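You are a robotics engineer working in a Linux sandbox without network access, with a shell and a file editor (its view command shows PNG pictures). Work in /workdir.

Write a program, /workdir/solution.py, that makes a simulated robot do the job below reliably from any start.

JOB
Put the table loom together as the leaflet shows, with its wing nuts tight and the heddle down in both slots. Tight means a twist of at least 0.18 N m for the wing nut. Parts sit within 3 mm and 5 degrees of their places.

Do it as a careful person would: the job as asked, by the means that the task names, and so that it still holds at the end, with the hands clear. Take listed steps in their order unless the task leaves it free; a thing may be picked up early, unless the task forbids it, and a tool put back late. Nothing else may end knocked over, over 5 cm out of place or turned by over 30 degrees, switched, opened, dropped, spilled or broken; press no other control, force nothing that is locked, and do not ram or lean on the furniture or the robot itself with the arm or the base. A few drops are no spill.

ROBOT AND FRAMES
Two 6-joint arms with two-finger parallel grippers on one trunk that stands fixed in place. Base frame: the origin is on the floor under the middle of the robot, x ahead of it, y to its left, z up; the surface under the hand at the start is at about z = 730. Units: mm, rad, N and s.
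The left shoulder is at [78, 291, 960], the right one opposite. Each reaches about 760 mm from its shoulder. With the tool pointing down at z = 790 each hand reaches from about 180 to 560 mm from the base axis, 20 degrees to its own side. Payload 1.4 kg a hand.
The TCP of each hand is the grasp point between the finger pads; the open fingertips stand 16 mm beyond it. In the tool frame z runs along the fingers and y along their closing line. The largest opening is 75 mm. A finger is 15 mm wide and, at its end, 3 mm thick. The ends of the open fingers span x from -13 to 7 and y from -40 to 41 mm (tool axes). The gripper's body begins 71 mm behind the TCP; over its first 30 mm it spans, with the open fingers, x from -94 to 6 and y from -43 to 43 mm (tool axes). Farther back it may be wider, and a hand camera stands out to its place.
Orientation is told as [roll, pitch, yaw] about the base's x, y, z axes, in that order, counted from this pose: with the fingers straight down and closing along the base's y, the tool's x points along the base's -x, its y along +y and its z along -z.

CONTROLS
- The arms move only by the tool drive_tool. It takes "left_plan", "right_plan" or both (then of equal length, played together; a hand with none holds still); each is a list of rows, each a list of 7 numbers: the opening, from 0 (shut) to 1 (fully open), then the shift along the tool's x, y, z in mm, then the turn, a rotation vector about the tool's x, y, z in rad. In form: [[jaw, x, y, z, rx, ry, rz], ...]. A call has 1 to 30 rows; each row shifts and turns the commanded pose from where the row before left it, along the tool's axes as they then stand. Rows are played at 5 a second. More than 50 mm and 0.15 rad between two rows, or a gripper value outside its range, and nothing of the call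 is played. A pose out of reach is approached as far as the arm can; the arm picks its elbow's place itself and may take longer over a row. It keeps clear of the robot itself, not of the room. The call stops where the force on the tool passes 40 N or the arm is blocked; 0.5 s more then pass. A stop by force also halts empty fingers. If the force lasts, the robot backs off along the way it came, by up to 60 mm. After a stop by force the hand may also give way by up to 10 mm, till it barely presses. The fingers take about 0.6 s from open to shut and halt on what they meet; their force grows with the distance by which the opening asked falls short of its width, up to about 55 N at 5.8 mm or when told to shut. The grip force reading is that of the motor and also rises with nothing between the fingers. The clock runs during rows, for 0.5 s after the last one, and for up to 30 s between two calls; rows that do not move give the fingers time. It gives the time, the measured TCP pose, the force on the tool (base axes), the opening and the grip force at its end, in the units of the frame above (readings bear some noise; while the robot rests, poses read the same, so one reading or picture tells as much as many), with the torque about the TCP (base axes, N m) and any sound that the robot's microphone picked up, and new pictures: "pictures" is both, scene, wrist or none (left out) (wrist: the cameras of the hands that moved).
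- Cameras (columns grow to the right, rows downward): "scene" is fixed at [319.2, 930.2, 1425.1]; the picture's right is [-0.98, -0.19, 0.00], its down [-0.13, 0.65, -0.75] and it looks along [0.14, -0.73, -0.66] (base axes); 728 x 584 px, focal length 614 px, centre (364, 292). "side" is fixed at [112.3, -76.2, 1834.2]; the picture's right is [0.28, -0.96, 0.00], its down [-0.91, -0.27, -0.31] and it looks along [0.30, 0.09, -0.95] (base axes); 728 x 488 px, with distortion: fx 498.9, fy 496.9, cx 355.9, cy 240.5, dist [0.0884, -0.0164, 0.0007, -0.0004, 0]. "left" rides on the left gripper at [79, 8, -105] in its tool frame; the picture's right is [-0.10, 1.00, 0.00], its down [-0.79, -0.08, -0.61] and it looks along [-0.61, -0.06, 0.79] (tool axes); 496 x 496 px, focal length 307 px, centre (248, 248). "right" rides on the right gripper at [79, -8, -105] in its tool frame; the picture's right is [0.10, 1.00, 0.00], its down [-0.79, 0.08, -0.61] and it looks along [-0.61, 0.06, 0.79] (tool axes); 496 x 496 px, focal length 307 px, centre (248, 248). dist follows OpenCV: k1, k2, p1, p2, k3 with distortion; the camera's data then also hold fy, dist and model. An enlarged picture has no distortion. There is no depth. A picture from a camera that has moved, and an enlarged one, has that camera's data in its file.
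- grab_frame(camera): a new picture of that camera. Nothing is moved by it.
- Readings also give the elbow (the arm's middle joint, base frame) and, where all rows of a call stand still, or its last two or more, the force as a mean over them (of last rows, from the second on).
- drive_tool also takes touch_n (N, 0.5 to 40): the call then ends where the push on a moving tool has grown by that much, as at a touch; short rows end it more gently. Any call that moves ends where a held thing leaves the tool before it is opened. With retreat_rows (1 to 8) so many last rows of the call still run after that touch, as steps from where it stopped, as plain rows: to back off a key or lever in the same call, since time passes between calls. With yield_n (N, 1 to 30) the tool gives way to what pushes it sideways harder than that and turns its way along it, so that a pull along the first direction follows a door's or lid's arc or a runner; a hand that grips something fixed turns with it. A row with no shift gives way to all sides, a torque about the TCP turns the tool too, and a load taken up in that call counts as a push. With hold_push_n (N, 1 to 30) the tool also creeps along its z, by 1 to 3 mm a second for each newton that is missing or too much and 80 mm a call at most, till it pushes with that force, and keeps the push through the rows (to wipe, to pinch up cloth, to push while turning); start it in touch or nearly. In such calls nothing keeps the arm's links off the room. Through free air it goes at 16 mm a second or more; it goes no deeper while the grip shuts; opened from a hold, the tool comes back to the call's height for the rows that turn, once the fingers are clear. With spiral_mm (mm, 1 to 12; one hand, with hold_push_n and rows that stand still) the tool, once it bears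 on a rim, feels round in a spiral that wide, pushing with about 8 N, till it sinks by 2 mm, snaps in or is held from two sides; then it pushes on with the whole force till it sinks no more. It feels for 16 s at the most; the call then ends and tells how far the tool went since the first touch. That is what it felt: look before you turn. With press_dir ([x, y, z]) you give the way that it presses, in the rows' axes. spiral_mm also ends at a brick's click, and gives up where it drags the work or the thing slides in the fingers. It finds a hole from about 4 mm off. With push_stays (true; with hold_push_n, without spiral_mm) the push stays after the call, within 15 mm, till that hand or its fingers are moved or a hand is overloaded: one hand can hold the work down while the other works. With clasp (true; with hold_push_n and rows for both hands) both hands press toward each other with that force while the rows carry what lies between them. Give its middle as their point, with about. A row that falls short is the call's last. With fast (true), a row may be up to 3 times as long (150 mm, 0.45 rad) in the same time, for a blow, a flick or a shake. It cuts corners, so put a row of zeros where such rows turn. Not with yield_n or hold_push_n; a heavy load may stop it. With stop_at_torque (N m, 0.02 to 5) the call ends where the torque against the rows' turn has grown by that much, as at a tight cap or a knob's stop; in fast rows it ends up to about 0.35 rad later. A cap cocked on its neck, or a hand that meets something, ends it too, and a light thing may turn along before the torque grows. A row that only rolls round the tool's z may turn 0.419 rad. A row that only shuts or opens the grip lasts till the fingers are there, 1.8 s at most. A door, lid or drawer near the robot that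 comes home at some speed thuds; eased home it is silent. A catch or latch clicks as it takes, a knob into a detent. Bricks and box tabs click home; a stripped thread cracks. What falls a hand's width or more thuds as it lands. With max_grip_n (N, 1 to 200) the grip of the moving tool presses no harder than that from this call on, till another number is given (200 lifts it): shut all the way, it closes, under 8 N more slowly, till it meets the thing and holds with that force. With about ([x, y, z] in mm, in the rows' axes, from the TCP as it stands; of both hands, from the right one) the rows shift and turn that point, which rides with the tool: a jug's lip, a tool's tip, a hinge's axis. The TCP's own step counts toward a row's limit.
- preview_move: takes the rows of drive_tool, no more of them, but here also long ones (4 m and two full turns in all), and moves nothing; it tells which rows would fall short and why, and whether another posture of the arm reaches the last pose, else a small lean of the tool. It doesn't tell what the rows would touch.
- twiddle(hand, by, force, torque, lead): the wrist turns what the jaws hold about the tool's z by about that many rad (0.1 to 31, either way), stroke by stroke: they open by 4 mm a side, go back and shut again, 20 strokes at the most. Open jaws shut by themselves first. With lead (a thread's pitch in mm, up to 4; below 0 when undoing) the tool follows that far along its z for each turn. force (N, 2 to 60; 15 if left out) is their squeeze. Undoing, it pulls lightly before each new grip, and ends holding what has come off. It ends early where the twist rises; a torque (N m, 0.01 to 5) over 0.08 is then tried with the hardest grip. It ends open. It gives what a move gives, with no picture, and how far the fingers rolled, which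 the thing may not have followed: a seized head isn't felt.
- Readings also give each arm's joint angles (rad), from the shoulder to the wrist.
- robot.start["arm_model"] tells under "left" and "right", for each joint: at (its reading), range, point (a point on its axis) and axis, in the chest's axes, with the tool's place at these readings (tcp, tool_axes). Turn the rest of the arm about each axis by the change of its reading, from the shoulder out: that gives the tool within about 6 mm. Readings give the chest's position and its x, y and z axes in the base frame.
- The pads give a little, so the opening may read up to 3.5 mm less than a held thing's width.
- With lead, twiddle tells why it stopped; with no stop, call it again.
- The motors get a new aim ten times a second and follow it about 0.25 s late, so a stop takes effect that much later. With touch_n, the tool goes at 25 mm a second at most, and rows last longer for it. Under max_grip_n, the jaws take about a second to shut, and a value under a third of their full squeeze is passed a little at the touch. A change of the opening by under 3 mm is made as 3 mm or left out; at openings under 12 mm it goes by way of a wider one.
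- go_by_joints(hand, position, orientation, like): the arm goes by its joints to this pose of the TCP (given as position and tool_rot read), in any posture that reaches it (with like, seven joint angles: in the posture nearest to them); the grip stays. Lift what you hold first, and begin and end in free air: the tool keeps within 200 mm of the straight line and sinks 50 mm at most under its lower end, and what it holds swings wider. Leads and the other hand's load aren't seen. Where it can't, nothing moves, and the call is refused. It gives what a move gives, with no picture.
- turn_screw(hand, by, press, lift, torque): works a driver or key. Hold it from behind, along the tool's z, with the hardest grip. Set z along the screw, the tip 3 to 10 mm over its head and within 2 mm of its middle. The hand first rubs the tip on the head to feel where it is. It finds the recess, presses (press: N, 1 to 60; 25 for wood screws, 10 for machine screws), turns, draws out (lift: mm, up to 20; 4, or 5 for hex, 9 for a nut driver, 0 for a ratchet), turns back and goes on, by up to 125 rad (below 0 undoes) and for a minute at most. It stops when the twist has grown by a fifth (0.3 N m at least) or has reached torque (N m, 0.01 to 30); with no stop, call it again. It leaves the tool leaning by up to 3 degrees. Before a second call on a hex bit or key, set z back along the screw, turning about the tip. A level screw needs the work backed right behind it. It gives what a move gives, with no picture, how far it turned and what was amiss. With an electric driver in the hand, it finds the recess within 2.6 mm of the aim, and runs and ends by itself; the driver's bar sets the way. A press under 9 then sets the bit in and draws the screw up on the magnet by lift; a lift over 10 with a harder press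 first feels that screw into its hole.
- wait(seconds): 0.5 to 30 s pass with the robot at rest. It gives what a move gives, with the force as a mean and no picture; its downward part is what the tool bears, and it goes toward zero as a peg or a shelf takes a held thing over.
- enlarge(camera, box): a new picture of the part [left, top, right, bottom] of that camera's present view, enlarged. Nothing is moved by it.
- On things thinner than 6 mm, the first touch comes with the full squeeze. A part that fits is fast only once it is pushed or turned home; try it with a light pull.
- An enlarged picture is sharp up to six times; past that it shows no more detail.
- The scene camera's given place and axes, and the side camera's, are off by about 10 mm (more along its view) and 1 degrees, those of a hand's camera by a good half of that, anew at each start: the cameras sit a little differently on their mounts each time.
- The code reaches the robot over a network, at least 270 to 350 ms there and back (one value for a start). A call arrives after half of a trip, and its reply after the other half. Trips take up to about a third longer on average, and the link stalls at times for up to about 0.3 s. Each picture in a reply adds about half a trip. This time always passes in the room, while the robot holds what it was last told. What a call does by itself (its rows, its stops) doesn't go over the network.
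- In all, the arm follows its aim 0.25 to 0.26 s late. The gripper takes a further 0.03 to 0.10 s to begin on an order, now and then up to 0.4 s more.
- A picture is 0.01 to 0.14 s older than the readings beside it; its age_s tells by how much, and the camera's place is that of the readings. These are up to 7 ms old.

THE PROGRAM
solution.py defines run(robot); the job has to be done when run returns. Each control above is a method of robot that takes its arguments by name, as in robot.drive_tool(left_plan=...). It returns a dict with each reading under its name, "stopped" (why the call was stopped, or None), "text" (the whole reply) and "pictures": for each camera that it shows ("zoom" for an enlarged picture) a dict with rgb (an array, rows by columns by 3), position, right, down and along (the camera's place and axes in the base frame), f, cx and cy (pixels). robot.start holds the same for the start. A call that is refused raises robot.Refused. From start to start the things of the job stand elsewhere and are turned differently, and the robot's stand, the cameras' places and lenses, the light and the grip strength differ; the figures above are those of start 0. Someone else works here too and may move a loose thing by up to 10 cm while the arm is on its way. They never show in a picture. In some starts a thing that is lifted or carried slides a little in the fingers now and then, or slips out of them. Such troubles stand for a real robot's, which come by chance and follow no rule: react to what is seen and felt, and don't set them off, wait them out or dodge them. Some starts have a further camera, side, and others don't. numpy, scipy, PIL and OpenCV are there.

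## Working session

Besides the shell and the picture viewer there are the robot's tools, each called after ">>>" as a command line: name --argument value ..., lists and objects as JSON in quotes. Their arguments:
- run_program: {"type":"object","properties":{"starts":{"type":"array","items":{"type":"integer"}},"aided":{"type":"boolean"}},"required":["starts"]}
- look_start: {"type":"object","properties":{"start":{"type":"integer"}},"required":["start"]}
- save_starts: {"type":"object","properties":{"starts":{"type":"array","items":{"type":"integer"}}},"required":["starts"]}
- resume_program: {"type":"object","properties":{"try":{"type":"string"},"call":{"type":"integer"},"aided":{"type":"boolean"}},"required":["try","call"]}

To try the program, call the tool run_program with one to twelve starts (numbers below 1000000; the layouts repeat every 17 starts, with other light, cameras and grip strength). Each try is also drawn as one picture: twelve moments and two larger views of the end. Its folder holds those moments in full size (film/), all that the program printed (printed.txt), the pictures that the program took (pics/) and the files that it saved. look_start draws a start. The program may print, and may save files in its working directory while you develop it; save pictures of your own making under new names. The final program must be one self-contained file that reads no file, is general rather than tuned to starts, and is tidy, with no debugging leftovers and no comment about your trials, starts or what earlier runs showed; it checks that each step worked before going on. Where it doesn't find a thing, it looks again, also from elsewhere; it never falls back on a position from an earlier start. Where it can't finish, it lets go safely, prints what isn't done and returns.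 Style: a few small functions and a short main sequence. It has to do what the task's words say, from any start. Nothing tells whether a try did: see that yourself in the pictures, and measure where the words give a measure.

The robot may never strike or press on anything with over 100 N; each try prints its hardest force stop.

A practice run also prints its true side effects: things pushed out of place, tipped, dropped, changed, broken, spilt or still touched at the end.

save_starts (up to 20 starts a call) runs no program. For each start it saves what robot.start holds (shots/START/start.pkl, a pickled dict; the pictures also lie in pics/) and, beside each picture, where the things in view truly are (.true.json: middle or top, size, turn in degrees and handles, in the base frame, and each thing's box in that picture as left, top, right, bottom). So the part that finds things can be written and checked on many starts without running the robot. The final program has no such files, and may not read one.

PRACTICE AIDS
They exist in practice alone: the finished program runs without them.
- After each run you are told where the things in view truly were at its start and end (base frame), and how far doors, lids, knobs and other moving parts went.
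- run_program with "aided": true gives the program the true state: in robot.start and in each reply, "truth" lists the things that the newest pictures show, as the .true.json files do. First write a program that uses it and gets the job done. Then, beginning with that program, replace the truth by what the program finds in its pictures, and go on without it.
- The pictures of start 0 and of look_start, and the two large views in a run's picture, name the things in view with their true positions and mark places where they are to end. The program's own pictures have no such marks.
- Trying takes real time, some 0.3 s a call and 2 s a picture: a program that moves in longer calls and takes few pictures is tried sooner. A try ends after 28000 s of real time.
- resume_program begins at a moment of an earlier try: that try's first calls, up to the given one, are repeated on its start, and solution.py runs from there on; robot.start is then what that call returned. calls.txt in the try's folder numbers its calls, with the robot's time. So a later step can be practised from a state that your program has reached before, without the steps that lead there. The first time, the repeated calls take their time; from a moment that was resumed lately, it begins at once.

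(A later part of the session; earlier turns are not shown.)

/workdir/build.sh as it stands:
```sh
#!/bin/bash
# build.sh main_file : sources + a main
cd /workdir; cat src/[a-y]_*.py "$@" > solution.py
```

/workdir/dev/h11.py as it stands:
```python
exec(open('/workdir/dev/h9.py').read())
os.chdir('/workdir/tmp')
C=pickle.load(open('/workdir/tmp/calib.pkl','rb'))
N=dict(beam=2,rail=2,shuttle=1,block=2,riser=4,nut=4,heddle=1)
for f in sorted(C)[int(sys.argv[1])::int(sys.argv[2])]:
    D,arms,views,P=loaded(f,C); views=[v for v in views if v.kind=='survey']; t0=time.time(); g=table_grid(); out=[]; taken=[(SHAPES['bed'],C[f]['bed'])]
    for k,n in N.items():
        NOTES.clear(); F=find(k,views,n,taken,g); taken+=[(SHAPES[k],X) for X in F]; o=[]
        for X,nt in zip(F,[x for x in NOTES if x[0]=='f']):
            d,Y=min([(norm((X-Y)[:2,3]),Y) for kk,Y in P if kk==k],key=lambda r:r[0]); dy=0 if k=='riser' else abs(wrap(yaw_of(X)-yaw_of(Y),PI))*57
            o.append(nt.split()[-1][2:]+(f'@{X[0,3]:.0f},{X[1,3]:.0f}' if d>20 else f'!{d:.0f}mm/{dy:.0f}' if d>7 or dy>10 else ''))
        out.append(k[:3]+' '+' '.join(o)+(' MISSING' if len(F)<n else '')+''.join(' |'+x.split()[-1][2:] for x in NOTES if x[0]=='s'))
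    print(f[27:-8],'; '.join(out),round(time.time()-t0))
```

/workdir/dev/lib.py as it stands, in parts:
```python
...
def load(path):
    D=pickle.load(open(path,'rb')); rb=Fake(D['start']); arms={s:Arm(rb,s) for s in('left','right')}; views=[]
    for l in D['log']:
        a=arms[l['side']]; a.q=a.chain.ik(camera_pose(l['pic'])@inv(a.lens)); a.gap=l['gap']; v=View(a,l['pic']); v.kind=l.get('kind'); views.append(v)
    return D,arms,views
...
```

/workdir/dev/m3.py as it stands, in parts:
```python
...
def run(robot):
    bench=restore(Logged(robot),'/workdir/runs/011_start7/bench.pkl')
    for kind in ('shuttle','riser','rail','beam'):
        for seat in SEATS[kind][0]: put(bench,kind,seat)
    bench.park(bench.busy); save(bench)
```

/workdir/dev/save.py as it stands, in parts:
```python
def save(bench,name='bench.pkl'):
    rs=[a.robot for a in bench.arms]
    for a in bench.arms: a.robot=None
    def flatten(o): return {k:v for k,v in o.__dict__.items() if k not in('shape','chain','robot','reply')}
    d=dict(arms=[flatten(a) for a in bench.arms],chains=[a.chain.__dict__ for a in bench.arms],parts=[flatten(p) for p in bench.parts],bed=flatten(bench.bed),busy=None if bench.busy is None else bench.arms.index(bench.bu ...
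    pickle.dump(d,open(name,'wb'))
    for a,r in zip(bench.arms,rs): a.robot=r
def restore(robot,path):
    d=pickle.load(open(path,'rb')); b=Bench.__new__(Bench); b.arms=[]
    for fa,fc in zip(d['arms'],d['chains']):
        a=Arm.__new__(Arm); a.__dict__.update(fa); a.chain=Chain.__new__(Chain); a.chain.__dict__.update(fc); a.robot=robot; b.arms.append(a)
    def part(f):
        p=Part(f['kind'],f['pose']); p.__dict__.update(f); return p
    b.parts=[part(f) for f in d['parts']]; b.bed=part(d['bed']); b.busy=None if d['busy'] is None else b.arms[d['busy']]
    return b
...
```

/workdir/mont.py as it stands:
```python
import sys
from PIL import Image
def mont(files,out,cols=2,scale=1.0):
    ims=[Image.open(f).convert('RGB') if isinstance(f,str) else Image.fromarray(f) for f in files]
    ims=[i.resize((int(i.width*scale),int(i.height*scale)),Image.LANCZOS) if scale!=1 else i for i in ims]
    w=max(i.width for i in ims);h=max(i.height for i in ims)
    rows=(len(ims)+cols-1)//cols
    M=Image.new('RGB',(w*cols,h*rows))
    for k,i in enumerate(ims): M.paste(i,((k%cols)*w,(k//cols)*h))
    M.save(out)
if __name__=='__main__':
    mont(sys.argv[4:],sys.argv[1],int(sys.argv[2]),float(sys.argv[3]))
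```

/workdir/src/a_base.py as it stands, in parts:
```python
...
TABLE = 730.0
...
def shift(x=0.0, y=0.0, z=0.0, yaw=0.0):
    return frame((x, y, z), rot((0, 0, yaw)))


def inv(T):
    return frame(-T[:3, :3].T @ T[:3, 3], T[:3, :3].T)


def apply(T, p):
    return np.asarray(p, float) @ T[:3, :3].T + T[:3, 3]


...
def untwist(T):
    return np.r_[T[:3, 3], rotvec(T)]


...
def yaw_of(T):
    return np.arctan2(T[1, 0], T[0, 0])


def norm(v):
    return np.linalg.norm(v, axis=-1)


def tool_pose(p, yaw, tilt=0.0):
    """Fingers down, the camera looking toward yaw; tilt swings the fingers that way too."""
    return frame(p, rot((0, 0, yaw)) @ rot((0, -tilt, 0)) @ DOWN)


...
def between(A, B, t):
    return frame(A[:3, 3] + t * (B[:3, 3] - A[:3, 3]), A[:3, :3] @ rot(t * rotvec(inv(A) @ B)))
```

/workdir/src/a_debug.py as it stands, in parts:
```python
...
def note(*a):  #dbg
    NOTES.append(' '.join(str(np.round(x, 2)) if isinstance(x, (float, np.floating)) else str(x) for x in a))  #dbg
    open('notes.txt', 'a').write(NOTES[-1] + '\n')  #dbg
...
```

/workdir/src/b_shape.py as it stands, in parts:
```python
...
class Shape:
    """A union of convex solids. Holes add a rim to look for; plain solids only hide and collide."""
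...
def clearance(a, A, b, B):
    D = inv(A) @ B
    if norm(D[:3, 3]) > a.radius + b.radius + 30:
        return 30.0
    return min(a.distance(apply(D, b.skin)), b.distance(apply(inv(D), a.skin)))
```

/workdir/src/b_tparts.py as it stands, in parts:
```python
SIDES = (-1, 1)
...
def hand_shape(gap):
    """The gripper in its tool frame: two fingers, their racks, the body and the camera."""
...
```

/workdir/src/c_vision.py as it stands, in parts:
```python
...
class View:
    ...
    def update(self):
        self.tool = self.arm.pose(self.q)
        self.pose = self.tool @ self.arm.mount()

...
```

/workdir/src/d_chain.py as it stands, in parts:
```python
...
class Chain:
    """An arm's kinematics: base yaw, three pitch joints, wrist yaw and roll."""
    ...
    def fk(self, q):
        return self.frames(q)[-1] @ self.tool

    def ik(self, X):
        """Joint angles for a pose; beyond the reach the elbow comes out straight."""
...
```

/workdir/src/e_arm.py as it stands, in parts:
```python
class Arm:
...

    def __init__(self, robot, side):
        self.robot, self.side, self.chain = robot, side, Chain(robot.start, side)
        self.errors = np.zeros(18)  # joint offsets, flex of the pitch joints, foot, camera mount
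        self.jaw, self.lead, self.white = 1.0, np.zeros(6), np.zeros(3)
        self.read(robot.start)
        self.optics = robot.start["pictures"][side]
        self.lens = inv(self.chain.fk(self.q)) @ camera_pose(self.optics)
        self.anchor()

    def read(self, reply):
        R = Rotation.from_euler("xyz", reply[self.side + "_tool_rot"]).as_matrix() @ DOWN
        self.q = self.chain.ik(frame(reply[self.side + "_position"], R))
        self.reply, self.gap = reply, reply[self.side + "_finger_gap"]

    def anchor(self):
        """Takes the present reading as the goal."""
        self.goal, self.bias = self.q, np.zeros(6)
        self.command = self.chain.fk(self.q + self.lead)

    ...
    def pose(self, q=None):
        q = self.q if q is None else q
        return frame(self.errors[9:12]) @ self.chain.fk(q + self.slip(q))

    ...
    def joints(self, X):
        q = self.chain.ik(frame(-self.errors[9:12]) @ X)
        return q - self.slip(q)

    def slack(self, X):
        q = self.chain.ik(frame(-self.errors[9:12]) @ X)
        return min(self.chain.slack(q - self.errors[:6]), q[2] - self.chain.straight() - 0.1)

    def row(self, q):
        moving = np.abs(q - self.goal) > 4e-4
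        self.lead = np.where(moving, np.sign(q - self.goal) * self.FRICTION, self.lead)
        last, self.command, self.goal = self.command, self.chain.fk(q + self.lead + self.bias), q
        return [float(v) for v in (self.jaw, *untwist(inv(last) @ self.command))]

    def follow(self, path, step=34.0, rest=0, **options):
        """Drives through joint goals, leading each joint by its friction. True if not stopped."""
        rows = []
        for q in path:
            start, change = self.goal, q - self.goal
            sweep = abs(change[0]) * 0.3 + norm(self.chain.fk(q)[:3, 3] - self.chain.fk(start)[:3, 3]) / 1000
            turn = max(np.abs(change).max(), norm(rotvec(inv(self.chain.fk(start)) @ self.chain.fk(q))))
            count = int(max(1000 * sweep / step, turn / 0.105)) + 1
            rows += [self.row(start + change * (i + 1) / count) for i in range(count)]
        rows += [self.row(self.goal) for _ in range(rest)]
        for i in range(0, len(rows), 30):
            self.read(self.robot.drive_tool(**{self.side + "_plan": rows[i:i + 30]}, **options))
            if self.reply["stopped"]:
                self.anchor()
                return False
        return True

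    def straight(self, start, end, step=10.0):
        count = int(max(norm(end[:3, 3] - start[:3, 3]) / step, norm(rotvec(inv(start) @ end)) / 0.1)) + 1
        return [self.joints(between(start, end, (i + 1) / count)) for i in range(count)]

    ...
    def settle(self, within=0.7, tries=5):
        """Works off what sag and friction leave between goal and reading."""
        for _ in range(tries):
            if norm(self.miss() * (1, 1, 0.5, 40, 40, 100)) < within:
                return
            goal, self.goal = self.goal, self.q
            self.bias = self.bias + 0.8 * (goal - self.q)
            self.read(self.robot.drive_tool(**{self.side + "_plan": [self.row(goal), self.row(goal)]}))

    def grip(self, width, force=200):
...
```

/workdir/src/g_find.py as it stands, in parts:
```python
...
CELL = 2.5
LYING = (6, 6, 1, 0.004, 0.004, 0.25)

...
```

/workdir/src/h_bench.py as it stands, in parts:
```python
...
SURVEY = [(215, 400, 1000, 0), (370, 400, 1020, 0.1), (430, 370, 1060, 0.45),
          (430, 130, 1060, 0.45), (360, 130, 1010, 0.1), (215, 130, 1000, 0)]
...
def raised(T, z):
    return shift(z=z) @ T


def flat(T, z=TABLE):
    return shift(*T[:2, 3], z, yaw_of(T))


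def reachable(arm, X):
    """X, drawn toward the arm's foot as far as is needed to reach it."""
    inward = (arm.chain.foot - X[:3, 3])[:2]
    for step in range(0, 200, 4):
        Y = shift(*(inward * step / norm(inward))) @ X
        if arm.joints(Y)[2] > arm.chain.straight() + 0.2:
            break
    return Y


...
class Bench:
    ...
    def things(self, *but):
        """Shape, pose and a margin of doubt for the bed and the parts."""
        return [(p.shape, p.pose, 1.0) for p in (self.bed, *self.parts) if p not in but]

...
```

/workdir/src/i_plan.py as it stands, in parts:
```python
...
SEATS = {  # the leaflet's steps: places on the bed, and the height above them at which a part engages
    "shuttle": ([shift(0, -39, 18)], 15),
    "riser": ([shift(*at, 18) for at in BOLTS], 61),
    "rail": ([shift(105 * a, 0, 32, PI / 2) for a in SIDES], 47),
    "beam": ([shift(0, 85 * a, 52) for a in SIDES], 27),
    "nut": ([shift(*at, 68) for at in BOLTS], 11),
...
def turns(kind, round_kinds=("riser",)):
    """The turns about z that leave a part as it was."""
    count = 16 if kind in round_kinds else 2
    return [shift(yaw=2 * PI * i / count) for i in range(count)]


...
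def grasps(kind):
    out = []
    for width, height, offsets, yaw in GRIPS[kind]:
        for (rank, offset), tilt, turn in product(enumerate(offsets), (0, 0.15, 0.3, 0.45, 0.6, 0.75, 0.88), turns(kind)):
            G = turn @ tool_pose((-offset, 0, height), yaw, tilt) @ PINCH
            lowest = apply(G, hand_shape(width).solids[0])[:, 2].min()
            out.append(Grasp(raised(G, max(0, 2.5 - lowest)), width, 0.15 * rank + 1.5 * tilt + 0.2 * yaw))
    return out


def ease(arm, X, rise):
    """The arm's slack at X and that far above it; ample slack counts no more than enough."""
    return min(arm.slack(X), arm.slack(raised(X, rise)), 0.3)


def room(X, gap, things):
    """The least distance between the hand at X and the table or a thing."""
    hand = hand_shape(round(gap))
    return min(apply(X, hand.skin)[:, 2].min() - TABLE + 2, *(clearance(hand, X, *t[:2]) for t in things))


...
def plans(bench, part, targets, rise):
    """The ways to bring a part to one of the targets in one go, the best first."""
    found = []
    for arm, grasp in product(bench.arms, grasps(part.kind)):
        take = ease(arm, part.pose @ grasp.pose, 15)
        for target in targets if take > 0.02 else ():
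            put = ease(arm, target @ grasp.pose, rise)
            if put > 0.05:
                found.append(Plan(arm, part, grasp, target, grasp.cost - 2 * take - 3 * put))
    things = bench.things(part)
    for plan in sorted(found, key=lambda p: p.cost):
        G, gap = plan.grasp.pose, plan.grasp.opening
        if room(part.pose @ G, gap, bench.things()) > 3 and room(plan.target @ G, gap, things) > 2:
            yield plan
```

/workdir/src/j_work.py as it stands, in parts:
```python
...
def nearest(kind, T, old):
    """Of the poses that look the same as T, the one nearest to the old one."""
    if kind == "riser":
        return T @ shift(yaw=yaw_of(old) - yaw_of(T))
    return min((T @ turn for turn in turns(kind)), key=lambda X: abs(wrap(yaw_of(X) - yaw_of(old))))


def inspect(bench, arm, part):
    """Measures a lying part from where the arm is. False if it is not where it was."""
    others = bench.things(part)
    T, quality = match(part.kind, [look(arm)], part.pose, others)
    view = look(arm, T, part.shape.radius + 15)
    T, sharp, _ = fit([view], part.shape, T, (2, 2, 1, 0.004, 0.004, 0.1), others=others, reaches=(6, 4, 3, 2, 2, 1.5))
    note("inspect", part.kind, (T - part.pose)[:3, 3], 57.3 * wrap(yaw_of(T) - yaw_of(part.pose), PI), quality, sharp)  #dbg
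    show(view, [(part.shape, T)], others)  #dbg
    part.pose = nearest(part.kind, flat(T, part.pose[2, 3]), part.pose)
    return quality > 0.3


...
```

```bash
cd /workdir; grep -v -E "^(right_|chest|left_joint|left_elbow|left_wrist|left_gripper|left_finger|clock|left_tool)" runs/014_start7/replies.txt | cut -c1-330 | head -60
```

```text
#1 drive_tool [('left_plan', 30)]
left_position: [363.0, 167.2, 925.0]
left_force: [-3.9, 3.7, -1.5]
left joints allow a turn about the tool's z of: [0.873, -3.316]
#2 drive_tool [('left_plan', 21)]
left_position: [233.2, -76.1, 821.1]
left_force: [-0.6, -0.4, 1.2]
left hand out of reach, approached as far as the arm can: row 20 (row 20: the arm would meet the robot's body; short by 18.0 mm and 0.0 rad)
left joints allow a turn about the tool's z of: [0.349, 0.0]
#5 drive_tool [('left_plan', 5)]
left_position: [232.6, -74.5, 819.1]
left_force: [0.4, 0.3, 0.2]
left hand out of reach, approached as far as the arm can: row 1 (row 1: the arm would meet the robot's body; short by 10.0 mm and 0.017 rad)
left joints allow a turn about the tool's z of: [0.349, -0.175]
#6 drive_tool [('left_plan', 2)]
left_position: [233.3, -75.3, 818.8]
left_force: [0.5, 0.0, 1.2]
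left hand out of reach, approached as far as the arm can: row 1 (row 1: the arm would meet the robot's body; short by 40.0 mm and 0.017 rad)
left joints allow a turn about the tool's z of: [0.349, 0.0]
#7 drive_tool [('left_plan', 2)]
left_position: [233.3, -75.2, 818.8]
left_force: [0.2, 0.7, 1.3]
left hand out of reach, approached as far as the arm can: row 1 (row 1: the arm would meet the robot's body; short by 41.0 mm and 0.0 rad)
left joints allow a turn about the tool's z of: [0.349, 0.0]
#8 drive_tool [('left_plan', 2)]
left_position: [233.1, -75.5, 818.4]
left_force: [-0.4, -0.3, 1.0]
left hand out of reach, approached as far as the arm can: row 1 (row 1: the arm would meet the robot's body; short by 37.0 mm and 0.0 rad)
left joints allow a turn about the tool's z of: [0.349, 0.0]
#9 drive_tool [('left_plan', 2)]
left_position: [233.1, -75.5, 818.3]
left_force: [0.0, -0.2, 1.1]
left hand out of reach, approached as far as the arm can: row 1 (row 1: the arm would meet the robot's body; short by 42.0 mm and 0.0 rad)
left joints allow a turn about the tool's z of: [0.349, 0.0]
#10 drive_tool [('left_plan', 2)]
left_position: [233.1, -75.4, 818.3]
left_force: [0.0, -0.2, 0.6]
left hand out of reach, approached as far as the arm can: row 1 (row 1: the arm would meet the robot's body; short by 38.0 mm and 0.0 rad)
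left joints allow a turn about the tool's z of: [0.349, 0.0]
#13 drive_tool [('left_plan', 5)]
left_position: [233.1, -75.3, 818.1]
left_force: [-0.6, 0.5, 1.3]
left hand out of reach, approached as far as the arm can: row 1 (row 1: the arm would meet the robot's body; short by 5.0 mm and 0.0 rad)
left joints allow a turn about the tool's z of: [0.349, 0.0]
```

```bash
cd /workdir; cat > dev/m4.py <<'EOF'
def run(robot):
    bench=restore(robot,'/workdir/runs/011_start7/bench.pkl'); arm=bench.arms[0]; out=[]
    arm.follow([arm.joints(tool_pose((380,150,900),0))])
    for y,z,roll,tilt in product((300,100,-100),(745,800,860,900),(-1.8,-1.2,-0.6,0,0.6,1.2,1.8),(0,0.45)):
        def P(x):
            az=np.arctan2(y-300,x-60); return tool_pose((x,y,z),az+roll,tilt)
        az=np.arctan2(y-300,340)
        Xs=[tool_pose((370,y,900),az+roll/2,tilt),P(370)]+[P(x) for x in range(360,80,-10)]
        rows=[];last=arm.command
        for X in Xs: rows.append([1.0,*map(float,untwist(inv(last)@X))]); last=X
        try: r=robot.preview_move(left_plan=rows)
        except robot.Refused as e: print(e); break
        out.append(((y,z,roll,tilt),Xs,r['text']))
    print(out[3][2]); print({k:v for k,v in r.items() if k not in('text','truth')})
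    pickle.dump(out,open('prev.pkl','wb'))
EOF
./build.sh dev/save.py dev/m4.py
```

```text
(no output)
```

>>> resume_program --try "011_start7" --call 55 --aided true

```text
start 7: the program ran to its end; ended at 219 s after 169 calls; force stops 0; side effects: none; picture: runs/015_start7/film.png
truly, at the start (base frame, mm): loom bed middle [386.0, 69.0, 770.0], turned -92.0 degrees; frame riser middle [233.0, -81.0, 737.0], turned 20.0 degrees; frame riser middle [241.0, -342.0, 737.0], turned 165.0 degrees; frame riser middle [345.0, -237.0, 737.0], turned -68.0 degrees; frame riser middle [456.0, -203.0, 737.0], turned -109.0 degrees; side rail middle [399.0, 327.0, 746.0], turned 81.0 degrees; side rail middle [379.0, 262.0, 746.0], turned -95.0 degrees; warp beam middle [385.0, 478.0, 741.0], turned -169.0 degrees; warp beam middle [562.0, 331.0, 741.0], turned -82.0 degrees; heddle block middle [379.0, -125.0, 751.0], turned -103.0 degrees; heddle block middle [519.0, -189.0, 751.0], turned -172.0 degrees; rigid heddle middle [543.0, 63.0, 772.0], turned -89.0 degrees; wound shuttle middle [490.0, -324.0, 739.0], turned -130.0 degrees; wing nut middle [612.0, -72.0, 739.0], turned 139.0 degrees; wing nut middle [281.0, -209.0, 739.0], turned -47.0 degrees; wing nut middle [596.0, -183.0, 739.0], turned 62.0 degrees
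truly, at the end (base frame, mm): loom bed middle [386.0, 69.0, 770.0], turned -92.0 degrees; frame riser middle [233.0, -81.0, 737.0], turned 20.0 degrees; frame riser middle [241.0, -342.0, 737.0], turned 165.0 degrees; frame riser middle [345.0, -237.0, 737.0], turned -68.0 degrees; frame riser middle [456.0, -203.0, 737.0], turned -109.0 degrees; side rail middle [399.0, 327.0, 746.0], turned 81.0 degrees; side rail middle [379.0, 262.0, 746.0], turned -95.0 degrees; warp beam middle [385.0, 478.0, 741.0], turned -169.0 degrees; warp beam middle [562.0, 331.0, 741.0], turned -82.0 degrees; heddle block middle [379.0, -125.0, 751.0], turned -103.0 degrees; heddle block middle [519.0, -189.0, 751.0], turned -172.0 degrees; rigid heddle middle [543.0, 63.0, 772.0], turned -89.0 degrees; wound shuttle middle [490.0, -324.0, 739.0], turned -130.0 degrees; wing nut middle [612.0, -72.0, 739.0], turned 139.0 degrees; wing nut middle [281.0, -209.0, 739.0], turned -47.0 degrees; wing nut middle [596.0, -183.0, 739.0], turned 62.0 degrees
left hand would fall short: row 16, 17, 18, 19, 20, 21, 22, 23, 24, 25, 26, 27, 28, 29, 30 (row 16: the arm would meet the robot's body; short by 5.0 mm and 0.0 rad; no clear posture reaches the last pose from here)
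{'stopped': None, 'left hand would fall short': 'row 2, 3, 4, 5, 6, 7, 8, 9 (row 2: joint 4 at its end (1 is at the shoulder); short by 3.0 mm and 0.314 rad; another posture of the arm reaches the last pose)', 'pictures': {}}
```

```bash
cd /workdir; cat > dev/k4.py <<'EOF'
exec(open('/workdir/dev/lib.py').read())
import re
O=pickle.load(open('/workdir/runs/015_start7/prev.pkl','rb'))
tab={}; data=[]
for (y,z,roll,tilt),Xs,t in O:
    m=re.search(r'\(row (\d+): ([^;]*); short by ([\d.]+) mm',t)
    if not m: s='  - '
    else:
        k=int(m.group(1))-1; x=Xs[k][0,3]+float(m.group(3))
        s=f'{x:3.0f}'+('B' if 'body' in m.group(2) else 'j')
        if 'body' in m.group(2) and k>1: data.append((Xs[k-1],Xs[k],(y,z,roll,tilt),float(m.group(3))))
    tab.setdefault((tilt,y,z),[]).append(s)
for k in sorted(tab): print(k,*tab[k])
pickle.dump(data,open('/workdir/tmp/body.pkl','wb'))
EOF
python dev/k4.py
```

```text
(0, -100, 745) 433j 437j 442j 441j 434j 427j 420j
(0, -100, 800) 433j 437j 442j 441j 434j 427j 420j
(0, -100, 860) 433j 437j 442j 441j 434j 427j 420j
(0, -100, 900) 433j 437j 442j 441j 434j 427j 420j
(0, 100, 745) 277B 260B 228B 225B 260B 258B 235B
(0, 100, 800) 277B 258B 229B 218B 194B 182B 216B
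(0, 100, 860) 197B 211B 207B 204B 188B 178B 201B
(0, 100, 900)   -    -    -    -    -    -    - 
(0, 300, 745) 246B 225B 243B 259B 251B 225B 246B
(0, 300, 800) 246B 225B 207B 216B 204B 225B 246B
(0, 300, 860) 210B 206B 195B 227B 195B 206B 210B
(0, 300, 900) 196B 188B 154B 214B 168B 187B 197B
(0.45, -100, 745) 236B 251B 238B 235B 298B 309B 285B
(0.45, -100, 800) 206B 230B 228B 235B 285B 297B 273B
(0.45, -100, 860) 376j 204B 210B 207B 196B 176B 377j
(0.45, -100, 900) 371j   -    -    -    -    -  373j
(0.45, 100, 745) 248B 246B 231B 269B 309B 301B 259B
(0.45, 100, 800) 221B 231B 231B 258B 297B 285B 250B
(0.45, 100, 860) 192B 207B 208B 204B 187B 178B 201B
(0.45, 100, 900)   -    -    -  135B   -    -    - 
(0.45, 300, 745) 240B 235B 285B 309B 295B 236B 238B
(0.45, 300, 800) 227B 235B 273B 297B 278B 235B 228B
(0.45, 300, 860) 208B 206B 194B 267B 195B 207B 208B
(0.45, 300, 900) 193B 201B 178B 274B 209B 200B 190j
```

```bash
cd /workdir; cat > dev/k5.py <<'EOF'
exec(open('/workdir/dev/lib.py').read())
D=pickle.load(open('/workdir/tmp/body.pkl','rb'))
H=hand_shape(75); groups={'fing':np.vstack([Shape([s],step=4).skin for s in H.solids[:6]]),'body':Shape([H.solids[6]],step=4).skin,'motor':Shape([H.solids[7]],step=4).skin,'cam':Shape([H.solids[8]],step=4).skin}
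def dist(P,x0,z0,z1):
    d=np.c_[P[:,0]-x0,np.maximum(P[:,2]-z1,z0-P[:,2])]
    return (norm(np.maximum(d,0))+np.minimum(d.max(1),0)).min()
rows=[]
for A,B,k,short in D:
    if k[0]==300: continue
    X=between(B,A,min(1,short/10)); rows.append((k,{g:apply(X,P) for g,P in groups.items()}))
def res(x): return [min(dist(P,*x[:3])-m for P,m in zip(r.values(),x[3:])) for k,r in rows]
s=least_squares(res,[150,820,860,20,20,20,20],loss='soft_l1',f_scale=3); print(s.x)
for (k,r),e in zip(rows,res(s.x)):
    d=[dist(P,*s.x[:3])-m for P,m in zip(r.values(),s.x[3:])]
    if abs(e)>4: print(k,list(r)[np.argmin(d)],round(e,1))
print(len(rows))
EOF
python dev/k5.py
```

```text
[142.76 741.33 848.11  25.03  17.87  20.    15.54]
(100, 745, 0, 0) cam -9.9
(100, 745, 0, 0.45) cam -9.6
(100, 745, 1.8, 0.45) cam 5.0
(100, 800, -1.8, 0.45) fing 11.9
(100, 800, -1.2, 0.45) fing 7.4
(100, 800, 0, 0.45) cam -6.5
(100, 800, 1.2, 0) fing -4.9
(100, 860, 0, 0) fing -4.7
(100, 900, 0, 0.45) fing 11.2
(-100, 745, -1.8, 0.45) body 4.5
(-100, 745, 0, 0.45) body -7.6
(-100, 745, 1.8, 0.45) cam 4.6
(-100, 800, -1.8, 0.45) fing 8.2
(-100, 800, -1.2, 0.45) fing 11.4
62
```

```bash
cd /workdir; cat > dev/m4.py <<'EOF'
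def run(robot):
    bench=restore(robot,'/workdir/runs/011_start7/bench.pkl'); arm=bench.arms[0]; out=[]
    arm.follow([arm.joints(tool_pose((380,200,900),0))]); rng=np.random.default_rng(0)
    while len(out)<500:
        y=rng.uniform(-120,460); z=rng.choice([745,745,rng.uniform(745,950)]); roll=rng.uniform(-1.9,1.9); tilt=rng.choice([0,rng.uniform(-.7,.6)])
        az=np.arctan2(y-300,170); P=lambda x:tool_pose((x,y,z),az+roll,tilt)
        Xs=[P(x) for x in range(330,120,-8)]; Xs=[X for X in Xs if arm.chain.slack(arm.chain.ik(X))>0.03]
        if len(Xs)<8 or Xs[0][0,3]<250 or np.diff([X[0,3] for X in Xs]).min()<-9: continue
        q0,q1=arm.goal,arm.chain.ik(raised(Xs[0],880-z))
        Xs=[arm.chain.fk((q0+q1)/2),arm.chain.fk(q1)]+Xs
        rows=[];last=arm.command
        for X in Xs: rows.append([1.0,*map(float,untwist(inv(last)@X))]); last=X
        r=robot.preview_move(left_plan=rows)
        out.append(((y,z,roll,tilt),Xs,r['text']))
    pickle.dump((out,arm.chain.__dict__),open('prev.pkl','wb'))
EOF
./build.sh dev/save.py dev/m4.py
```

```text
(no output)
```

>>> resume_program --try "011_start7" --call 55 --aided true

```text
start 7: the program ran to its end; ended at 326 s after 501 calls; force stops 0; side effects: none; picture: runs/016_start7/film.png
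truly, at the start (base frame, mm): loom bed middle [386.0, 69.0, 770.0], turned -92.0 degrees; frame riser middle [233.0, -81.0, 737.0], turned 20.0 degrees; frame riser middle [241.0, -342.0, 737.0], turned 165.0 degrees; frame riser middle [345.0, -237.0, 737.0], turned -68.0 degrees; frame riser middle [456.0, -203.0, 737.0], turned -109.0 degrees; side rail middle [399.0, 327.0, 746.0], turned 81.0 degrees; side rail middle [379.0, 262.0, 746.0], turned -95.0 degrees; warp beam middle [385.0, 478.0, 741.0], turned -169.0 degrees; warp beam middle [562.0, 331.0, 741.0], turned -82.0 degrees; heddle block middle [379.0, -125.0, 751.0], turned -103.0 degrees; heddle block middle [519.0, -189.0, 751.0], turned -172.0 degrees; rigid heddle middle [543.0, 63.0, 772.0], turned -89.0 degrees; wound shuttle middle [490.0, -324.0, 739.0], turned -130.0 degrees; wing nut middle [612.0, -72.0, 739.0], turned 139.0 degrees; wing nut middle [281.0, -209.0, 739.0], turned -47.0 degrees; wing nut middle [596.0, -183.0, 739.0], turned 62.0 degrees
truly, at the end (base frame, mm): loom bed middle [386.0, 69.0, 770.0], turned -92.0 degrees; frame riser middle [233.0, -81.0, 737.0], turned 20.0 degrees; frame riser middle [241.0, -342.0, 737.0], turned 165.0 degrees; frame riser middle [345.0, -237.0, 737.0], turned -68.0 degrees; frame riser middle [456.0, -203.0, 737.0], turned -109.0 degrees; side rail middle [399.0, 327.0, 746.0], turned 81.0 degrees; side rail middle [379.0, 262.0, 746.0], turned -95.0 degrees; warp beam middle [385.0, 478.0, 741.0], turned -169.0 degrees; warp beam middle [562.0, 331.0, 741.0], turned -82.0 degrees; heddle block middle [379.0, -125.0, 751.0], turned -103.0 degrees; heddle block middle [519.0, -189.0, 751.0], turned -172.0 degrees; rigid heddle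 middle [543.0, 63.0, 772.0], turned -89.0 degrees; wound shuttle middle [490.0, -324.0, 739.0], turned -130.0 degrees; wing nut middle [612.0, -72.0, 739.0], turned 139.0 degrees; wing nut middle [281.0, -209.0, 739.0], turned -47.0 degrees; wing nut middle [596.0, -183.0, 739.0], turned 62.0 degrees
```

```bash
cd /workdir; cat > dev/k5.py <<'EOF'
exec(open('/workdir/dev/lib.py').read())
import re,collections
O,cd=pickle.load(open('/workdir/runs/016_start7/prev.pkl','rb')); ch=Chain.__new__(Chain); ch.__dict__.update(cd)
B=[];free=[];why=collections.Counter()
for k,Xs,t in O:
    m=re.search(r'\(row (\d+): ([^;]*); short by ([\d.]+) mm',t)
    why[m.group(2) if m else 'ok']+=1
    if not m: free.append((k,Xs[-1])); continue
    i=int(m.group(1))-1
    if 'body' in m.group(2) and i>2: B.append((k,between(Xs[i],Xs[i-1],min(1,float(m.group(3))/8))))
print(why,len(B),len(free))
# spheres on the hand: (x,y,z,r), mirrored in y
def gap(X,p):
    S=p[4:].reshape(-1,4); c=apply(X,np.vstack([S[:,:3],S[:,:3]*(1,-1,1)])); r=np.r_[S[:,3],S[:,3]]
    slab=norm(np.maximum(c[:,[0,2]]-(150,p[0]),0))
    foot=norm(np.c_[np.maximum(norm(c[:,:2]-(60,300))-p[1],0),np.maximum(c[:,2]-p[2],0)])
    return np.minimum(slab,foot)-r
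p0=np.r_[850,50,990,0, 0,38,5,20, -25,45,-45,40, -70,30,-80,40, 0,30,-80,30, 88,0,-117,30, -44,0,-140,50, -44,0,-200,50]
def res(p): return np.r_[[gap(X,p).min() for k,X in B],[min(0,gap(X,p).min()) for k,X in free],(p-p0)*0.1]
s=least_squares(res,p0,loss='soft_l1',f_scale=3); p=s.x; print(p[:4].round(),p[4:].reshape(-1,4).round())
r=res(p)[:len(B)]; print(np.percentile(r,[1,5,25,50,75,95,99]),np.bincount([gap(X,p).argmin()%7 for k,X in B]))
for (k,X),e in zip(B,r):
    if abs(e)>12: print(np.round(k,2),X[0,3].round(),gap(X,p).argmin()%7,round(e,1),ch.ik(X))
EOF
python dev/k5.py
```

```text
Counter({"the arm would meet the robot's body": 442, 'ok': 44, 'joint 4 at its end (1 is at the shoulder)': 14}) 442 44
[ 901.   74. 1030.    0.] [[  18.  108.   19.    0.]
 [ -13.   56.  -46.    0.]
 [-109.   74.  -61.    0.]
 [  24.   34.  -79.    0.]
 [ 121.   31. -110.    0.]
 [ -96.   26. -170.    0.]
 [ -48.    0. -202.    4.]]
[-0.08 -0.01 -0.01 -0.01 -0.01 -0.01  0.25] [235   3  85   6 104   9]
```

```bash
cd /workdir; python - <<'EOF'
s=open('dev/k5.py').read()
s=s[:s.index('# spheres')]+'''
def sd(d): return norm(np.maximum(d,0))+np.minimum(d.max(1),0)
def gap(X,p):
    S=p[4:].reshape(-1,4); c=apply(X,np.vstack([S[:,:3],S[:,:3]*(1,-1,1)])); r=np.r_[S[:,3],S[:,3]]
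    slab=sd(c[:,[0,2]]-(p[3],p[0]))
    foot=sd(np.c_[norm(c[:,:2]-(60,300))-p[1],c[:,2]-p[2]])
    return np.minimum(slab,foot)-r
p0=np.r_[850,50,990,150, 0,38,5,20, -25,45,-45,40, -70,30,-80,40, 0,30,-80,30, 88,0,-117,30, -44,0,-140,50, -44,0,-200,50]
def res(p): return np.r_[[gap(X,p).min() for k,X in B],[min(0,gap(X,p).min()) for k,X in free],(p-p0)*0.2]
s=least_squares(res,p0,loss='soft_l1',f_scale=3); p=s.x; print(p[:4].round(),p[4:].reshape(-1,4).round())
r=res(p)[:len(B)]; print(np.percentile(r,[1,5,25,50,75,95,99]),np.bincount([gap(X,p).argmin()%7 for k,X in B]))
for (k,X),e in zip(B,r):
    if abs(e)>15: print(np.round(k,2),X[0,3].round(),gap(X,p).argmin()%7,round(e,1),ch.ik(X))
'''
open('dev/k5.py','w').write(s)
EOF
python dev/k5.py
```

```text
Counter({"the arm would meet the robot's body": 442, 'ok': 44, 'joint 4 at its end (1 is at the shoulder)': 14}) 442 44
[ 863.   60. 1025.  156.] [[  -6.   42.   -7.   17.]
 [  -5.   46.  -53.   25.]
 [ -83.   51.  -56.   21.]
 [  -2.   46.  -76.   25.]
 [ 110.   12. -118.    0.]
 [ -42.    1. -137.   47.]
 [ -33.   -0. -192.   39.]]
[-31.68 -15.03  -1.3   -0.02   1.5    4.84  12.83] [ 51  62 102  85 136   2   4]
[449.46 745.     1.82   0.  ] 250.0 2 -25.1 [ 0.85  0.36  2.53  0.25  1.57 -1.7 ]
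[286.91 745.     0.27  -0.58] 152.0 0 -20.8 [ 0.05  0.69  2.41  0.62  1.65 -0.12]
[359.06 745.     1.89  -0.24] 258.0 2 -17.3 [ 0.7   0.35  2.69  0.11  1.81 -1.52]
[421.89 745.     0.    -0.46] 136.0 0 -55.3 [0.84 0.65 2.3  0.64 1.47 0.2 ]
[459.71 745.    -0.91  -0.5 ] 154.0 0 -17.7 [0.59 0.65 2.32 0.55 1.24 0.68]
[377.9  840.67   0.09   0.54] 240.0 4 -19.4 [ 0.37 -0.52  2.83  0.3   1.49 -0.13]
[452.48 745.     1.32   0.  ] 225.0 2 -36.3 [ 0.92  0.38  2.5   0.27  1.57 -1.13]
[ 23.43 745.     1.31  -0.52] 160.0 0 -17.4 [-0.84  0.77  2.04  0.58  2.04 -1.08]
[446.22 745.     0.6    0.  ] 207.0 3 -18.4 [ 0.87  0.39  2.47  0.28  1.57 -0.44]
[326.48 770.3   -0.37  -0.06] 184.0 4 -18.0 [0.08 0.11 2.72 0.37 1.55 0.3 ]
[419.06 745.     1.36   0.  ] 239.0 2 -17.9 [ 0.78  0.35  2.55  0.24  1.57 -1.19]
[458.88 761.15   1.53   0.46] 225.0 2 -23.4 [ 0.61  0.28  2.51  0.4   1.11 -1.68]
[409.76 745.     1.38   0.  ] 241.0 2 -15.1 [ 0.74  0.34  2.57  0.24  1.57 -1.22]
[437.79 745.     0.68   0.  ] 202.0 3 -24.0 [ 0.87  0.37  2.51  0.26  1.57 -0.49]
[415.85 745.    -0.19  -0.13] 170.0 1 -19.4 [0.7  0.38 2.54 0.33 1.54 0.28]
[105.09 745.     0.78  -0.44] 152.0 0 -16.0 [-0.79  0.68  2.18  0.62  1.86 -0.67]
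[187.67 745.     0.81  -0.51] 158.0 0 -16.6 [-0.38  0.63  2.41  0.53  1.85 -0.55]
[ 86.19 745.    -1.21  -0.5 ] 250.0 2 -22.6 [-1.18  0.81  1.93  0.72  1.18  0.87]
[194.31 892.66  -1.24   0.  ] 133.0 3 16.2 [-1.17 -0.39  2.49  1.04  1.57  0.63]
[242.29 928.73  -0.58   0.  ] 146.0 3 16.2 [-0.69 -0.49  2.4   1.24  1.57  0.22]
[453.89 745.     0.81   0.  ] 186.0 3 -41.3 [ 1.    0.37  2.52  0.26  1.57 -0.54]
[219.7  745.     0.19  -0.58] 154.0 0 -21.2 [-0.47  0.73  2.29  0.7   1.69 -0.19]
[414.79 774.09  -0.36  -0.45] 153.0 0 -22.1 [0.61 0.51 2.34 0.71 1.41 0.34]
[431.3  745.    -0.8    0.58] 218.0 4 -79.5 [ 0.93  0.2   2.86 -0.23  2.07  0.99]
[458.17 745.    -1.64   0.47] 223.0 4 -38.8 [0.93 0.38 2.49 0.4  2.03 1.85]
```

```bash
cd /workdir; python - <<'EOF'
p='/workdir/src/e_arm.py'; s=open(p).read()
s=s.replace('''
    def __init__(self, robot, side):
''','''    GUARD = np.array([(x, y * s, z, r) for s in SIDES for x, y, z, r in  # balls that the robot keeps off itself
                      [(-6, 42, -7, 17), (-5, 46, -53, 25), (-83, 51, -56, 21), (-2, 46, -76, 25),
                       (110, 12, -118, 0), (-42, 0, -137, 47), (-33, 0, -192, 39)]])

    def __init__(self, robot, side):
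''')
s=s.replace('''    def row(self, q):''','''    def leeway(self, X):
        """How far the hand is from the robot's shelf and from this arm's foot."""
        c = apply(X, self.GUARD[:, :3])
        gaps = np.array([(c[:, 0] - 156, c[:, 2] - 863), (norm(c[:, :2] - self.chain.foot[:2]) - 60, c[:, 2] - 1025)])
        return (np.hypot(*np.maximum(gaps, 0).swapaxes(0, 1)) + np.minimum(gaps.max(1), 0) - self.GUARD[:, 3]).min()

    def row(self, q):''')
s=s.replace('''            self.read(self.robot.drive_tool(**{self.side + "_plan": rows[i:i + 30]}, **options))
            if self.reply["stopped"]:
                self.anchor()
                return False
        return True
''','''            if not self.drive(rows[i:i + 30], **options):
                return False
        return True

    def drive(self, rows, **options):
        self.read(self.robot.drive_tool(**{self.side + "_plan": rows}, **options))
        if self.reply["stopped"] or "out of reach" in self.reply["text"]:
            note("HALT", self.reply["stopped"], [l for l in self.reply["text"].split("\\n") if "reach" in l])  #dbg
            self.anchor()
            return False
        return True
''')
s=s.replace('''            self.bias = self.bias + 0.8 * (goal - self.q)
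            self.read(self.robot.drive_tool(**{self.side + "_plan": [self.row(goal), self.row(goal)]}))
''','''            self.bias = self.bias + np.clip(0.8 * (goal - self.q), -0.015, 0.015)
            if not self.drive([self.row(goal), self.row(goal)]):
                return
''')
open(p,'w').write(s)
p='/workdir/src/h_bench.py'; s=open(p).read()
s=s.replace('''    """X, drawn toward the arm's foot as far as is needed to reach it."""
    inward = (arm.chain.foot - X[:3, 3])[:2]
    for step in range(0, 200, 4):
        Y = shift(*(inward * step / norm(inward))) @ X
        if arm.joints(Y)[2] > arm.chain.straight() + 0.2:
            break
    return Y
''','''    """X, moved level as far as is needed to bring it into reach and clear of the robot."""
    inward = (arm.chain.foot - X[:3, 3])[:2]
    for _ in range(50):
        if arm.joints(X)[2] < arm.chain.straight() + 0.2:
            X = shift(*(4 * inward / norm(inward))) @ X
        elif arm.leeway(X) < 6:
            X = shift(4) @ X
        else:
            break
    return X
''')
open(p,'w').write(s)
p='/workdir/src/i_plan.py'; s=open(p).read()
s=s.replace('''    return min(arm.slack(X), arm.slack(raised(X, rise)), 0.3)
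''','''    return min(arm.slack(X), arm.slack(raised(X, rise)), (arm.leeway(X) - 4) / 100, 0.3)
''')
s=s.replace("(0, 0.15, 0.3, 0.45, 0.6, 0.75, 0.88)","TILTS").replace("1.5 * tilt","1.5 * abs(tilt)").replace("PINCH = ","TILTS = (0, 0.15, 0.3, 0.45, 0.6, 0.75, 0.88, -0.2, -0.4)\nPINCH = ")
open(p,'w').write(s)
EOF
cat > dev/k6.py <<'EOF'
exec(open('/workdir/dev/lib.py').read()); exec(open('/workdir/dev/save.py').read())
b=restore(None,'/workdir/runs/011_start7/bench.pkl')
for p in b.parts: print(p.kind,p.pose[:3,3].round(),round(57.3*yaw_of(p.pose)),end='; ')
p=[p for p in b.parts if p.kind=='shuttle'][0]; a=b.arms[1]
for g in grasps('shuttle')[:2]:
    T=b.bed.pose@SEATS['shuttle'][0][0]
    print(ease(a,p.pose@g.pose,15),[ease(a,T@t@g.pose,23) for t in turns('shuttle')],room(p.pose@g.pose,48,b.things()),[room(T@t@g.pose,48,b.things(p)) for t in turns('shuttle')])
    print([ (q.kind,round(clearance(hand_shape(48),p.pose@g.pose,q.shape,q.pose),1)) for q in b.parts if clearance(hand_shape(48),p.pose@g.pose,q.shape,q.pose)<20])
for a in b.arms:
  print([round(a.leeway(tool_pose((x,y*np.sign(a.chain.foot[1])+50,z),0,t))) for x,y,z,t in SURVEY], a.leeway(tool_pose((200,430*np.sign(a.chain.foot[1]),1000),0.6*np.sign(a.chain.foot[1]))))
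EOF
python dev/k6.py
```

```text
beam [389. 480. 728.] 11; beam [566. 332. 728.] 98; rail [382. 263. 726.] 175; rail [402. 328. 726.] 170; shuttle [ 496. -325.  725.] 50; block [ 383. -125.  726.] 167; block [ 525. -189.  726.] 99; riser [ 461. -203.  727.] 7; riser [ 349. -238.  726.] -7; riser [ 245. -346.  728.] 2; riser [236. -80. 729.] -5; nut [ 601. -183.  728.] 63; nut [ 462. -100.  726.] -53; nut [618. -71. 727.] -41; nut [ 286. -210.  726.] 133; heddle [546.  64. 736.] 91; 0.3 [np.float64(-0.44210235758555916), 0.3] -0.04068290371958483 [np.float64(3.300000000000047), np.float64(3.300000000000047)]
[('shuttle', np.float64(10.0))]
-0.1219083472838629 [0.3, np.float64(-0.4421023575855596)] -0.1305743061064959 [np.float64(3.300000000000047), np.float64(3.300000000000047)]
[('shuttle', np.float64(10.0))]
[109, 201, 207, 207, 175, 95] 95.24010467171492
[79, 167, 185, 260, 233, 141] 95.24010467171492
```

```bash
cd /workdir; python - <<'EOF'
p='/workdir/src/g_find.py'; s=open(p).read()
s=s.replace("LYING = (6, 6, 1, 0.004, 0.004, 0.25)","LYING = (6, 6, 0.1, 0.001, 0.001, 0.25)")
open(p,'w').write(s)
p='/workdir/src/j_work.py'; s=open(p).read()
s=s.replace("part.pose = nearest(part.kind, flat(T, part.pose[2, 3]), part.pose)","part.pose = nearest(part.kind, flat(T, T[2, 3]), part.pose)")
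s=s.replace("(2, 2, 1, 0.004, 0.004, 0.1)","(2, 2, 0.5, 0.002, 0.002, 0.1)")
open(p,'w').write(s)
p='/workdir/dev/m3.py'; s=open(p).read()
s=s.replace("    for kind in ('shuttle'","    for p in bench.parts: p.pose=flat(p.pose,TABLE+8*(p.kind=='heddle'))\n    for kind in ('shuttle'")
open(p,'w').write(s)
p='/workdir/src/i_plan.py'; s=open(p).read()
s=s.replace("grasp.cost - 2 * take - 3 * put","grasp.cost - 2 * take - 3 * put + 0.05 * abs(arm.joints(target @ grasp.pose)[5])")
open(p,'w').write(s)
EOF
./build.sh dev/save.py dev/m3.py; export OMP_NUM_THREADS=1 OPENBLAS_NUM_THREADS=1; python dev/h11.py 0 2 > tmp/o1.txt & python dev/h11.py 1 2 > tmp/o2.txt; wait; cat tmp/o1.txt tmp/o2.txt
```

```text
 bea  MISSING; rai  MISSING; shu 46!9mm/0; blo 44 38; ris 62 48 39 37; nut 44 33@692,-198 25 MISSING |24; hed 27@246,-424 9
 bea  MISSING; rai  MISSING; shu  MISSING; blo  MISSING; ris  MISSING; nut  MISSING; hed  MISSING 7
 bea 56 53; rai 49 43 |28; shu 47; blo 46 MISSING |24; ris 64 4 MISSING; nut 44 41 39@440,-160 MISSING; hed 52 |28 |25 9
 bea 58 55; rai 5 34 |26; shu 44!7mm/1; blo 4 38; ris 69!9mm/0 48 46!10mm/0 45; nut 4@277,-301 39 36!8mm/1 32; hed 56 |27 |24 9
 bea 5 49; rai 4 39 |3; shu 64; blo 57 5; ris 62 59 56 54; nut 5 48 45@442,-380 41; hed 54 |31 |31 9
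 bea  MISSING; rai  MISSING; shu  MISSING; blo  MISSING; ris  MISSING; nut  MISSING; hed  MISSING 8
 bea 49 48; rai 58 39 |27 |2; shu  MISSING; blo 57 MISSING; ris 64 MISSING; nut  MISSING; hed 58 |22 9
 bea 58 5 |24; rai 39!9mm/0 34 |32 |31; shu 65; blo 51 46; ris 54 51 47 45; nut 42 41@512,-399 41 38; hed 48!7mm/0 |28 |24 |21 9
 bea 68 67; rai 49 47 |34 |25; shu 67; blo 58 54; ris 62 59 55 54; nut 48@576,-309 46 43 41; hed 51 |31 9
 bea 57 53 |21; rai 51 51 |28 |27; shu 55 |23; blo 54 45; ris 6 6 5 45; nut 48 42@224,-77 31!8mm/1 3!4mm/13; hed 55 9
 bea 69 69; rai 54 46 |32; shu 62; blo 53 47; ris 56 55 55 54; nut 42 41 37@525,-429 32; hed 5 |28 |22 9
 bea 66 64; rai 54 49 |32; shu 57; blo 52 49; ris 62 59 57 56; nut 52 48 44 34@309,-135; hed 53 |25 10
```

>>> resume_program --try "011_start7" --call 55 --aided true

```text
start 7: the program ran to its end; ended at 831 s after 428 calls; force stops 1, the hardest at 42 N; side effects: none; picture: runs/017_start7/film.png
truly, at the start (base frame, mm): loom bed middle [386.0, 69.0, 770.0], turned -92.0 degrees; frame riser middle [233.0, -81.0, 737.0], turned 20.0 degrees; frame riser middle [241.0, -342.0, 737.0], turned 165.0 degrees; frame riser middle [345.0, -237.0, 737.0], turned -68.0 degrees; frame riser middle [456.0, -203.0, 737.0], turned -109.0 degrees; side rail middle [399.0, 327.0, 746.0], turned 81.0 degrees; side rail middle [379.0, 262.0, 746.0], turned -95.0 degrees; warp beam middle [385.0, 478.0, 741.0], turned -169.0 degrees; warp beam middle [562.0, 331.0, 741.0], turned -82.0 degrees; heddle block middle [379.0, -125.0, 751.0], turned -103.0 degrees; heddle block middle [519.0, -189.0, 751.0], turned -172.0 degrees; rigid heddle middle [543.0, 63.0, 772.0], turned -89.0 degrees;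 wound shuttle middle [490.0, -324.0, 739.0], turned -130.0 degrees; wing nut middle [612.0, -72.0, 739.0], turned 139.0 degrees; wing nut middle [281.0, -209.0, 739.0], turned -47.0 degrees; wing nut middle [596.0, -183.0, 739.0], turned 62.0 degrees
truly, at the end (base frame, mm): loom bed middle [386.0, 69.0, 770.0], turned -92.0 degrees; frame riser middle [236.0, 181.0, 741.0], turned 167.0 degrees; frame riser middle [468.0, -39.0, 757.0], turned 4.0 degrees; frame riser middle [474.0, 172.0, 757.0], turned -39.0 degrees; frame riser middle [298.0, -33.0, 757.0], turned -71.0 degrees; side rail middle [382.0, -36.0, 780.0], turned 88.0 degrees; side rail middle [389.0, 174.0, 775.0], turned -92.0 degrees; warp beam middle [321.0, 509.0, 741.0], turned -169.0 degrees; warp beam middle [486.0, 66.0, 796.0], turned -92.0 degrees; heddle block middle [379.0, -125.0, 751.0], turned -103.0 degrees; heddle block middle [519.0, -189.0, 751.0], turned -172.0 degrees; rigid heddle middle [543.0, 63.0, 772.0], turned -89.0 degrees; wound shuttle middle [347.0, 70.0, 759.0], turned -92.0 degrees; wing nut middle [612.0, -72.0, 739.0], turned 139.0 degrees; wing nut middle [281.0, -209.0, 739.0], turned -47.0 degrees; wing nut middle [596.0, -183.0, 739.0], turned 62.0 degrees
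```

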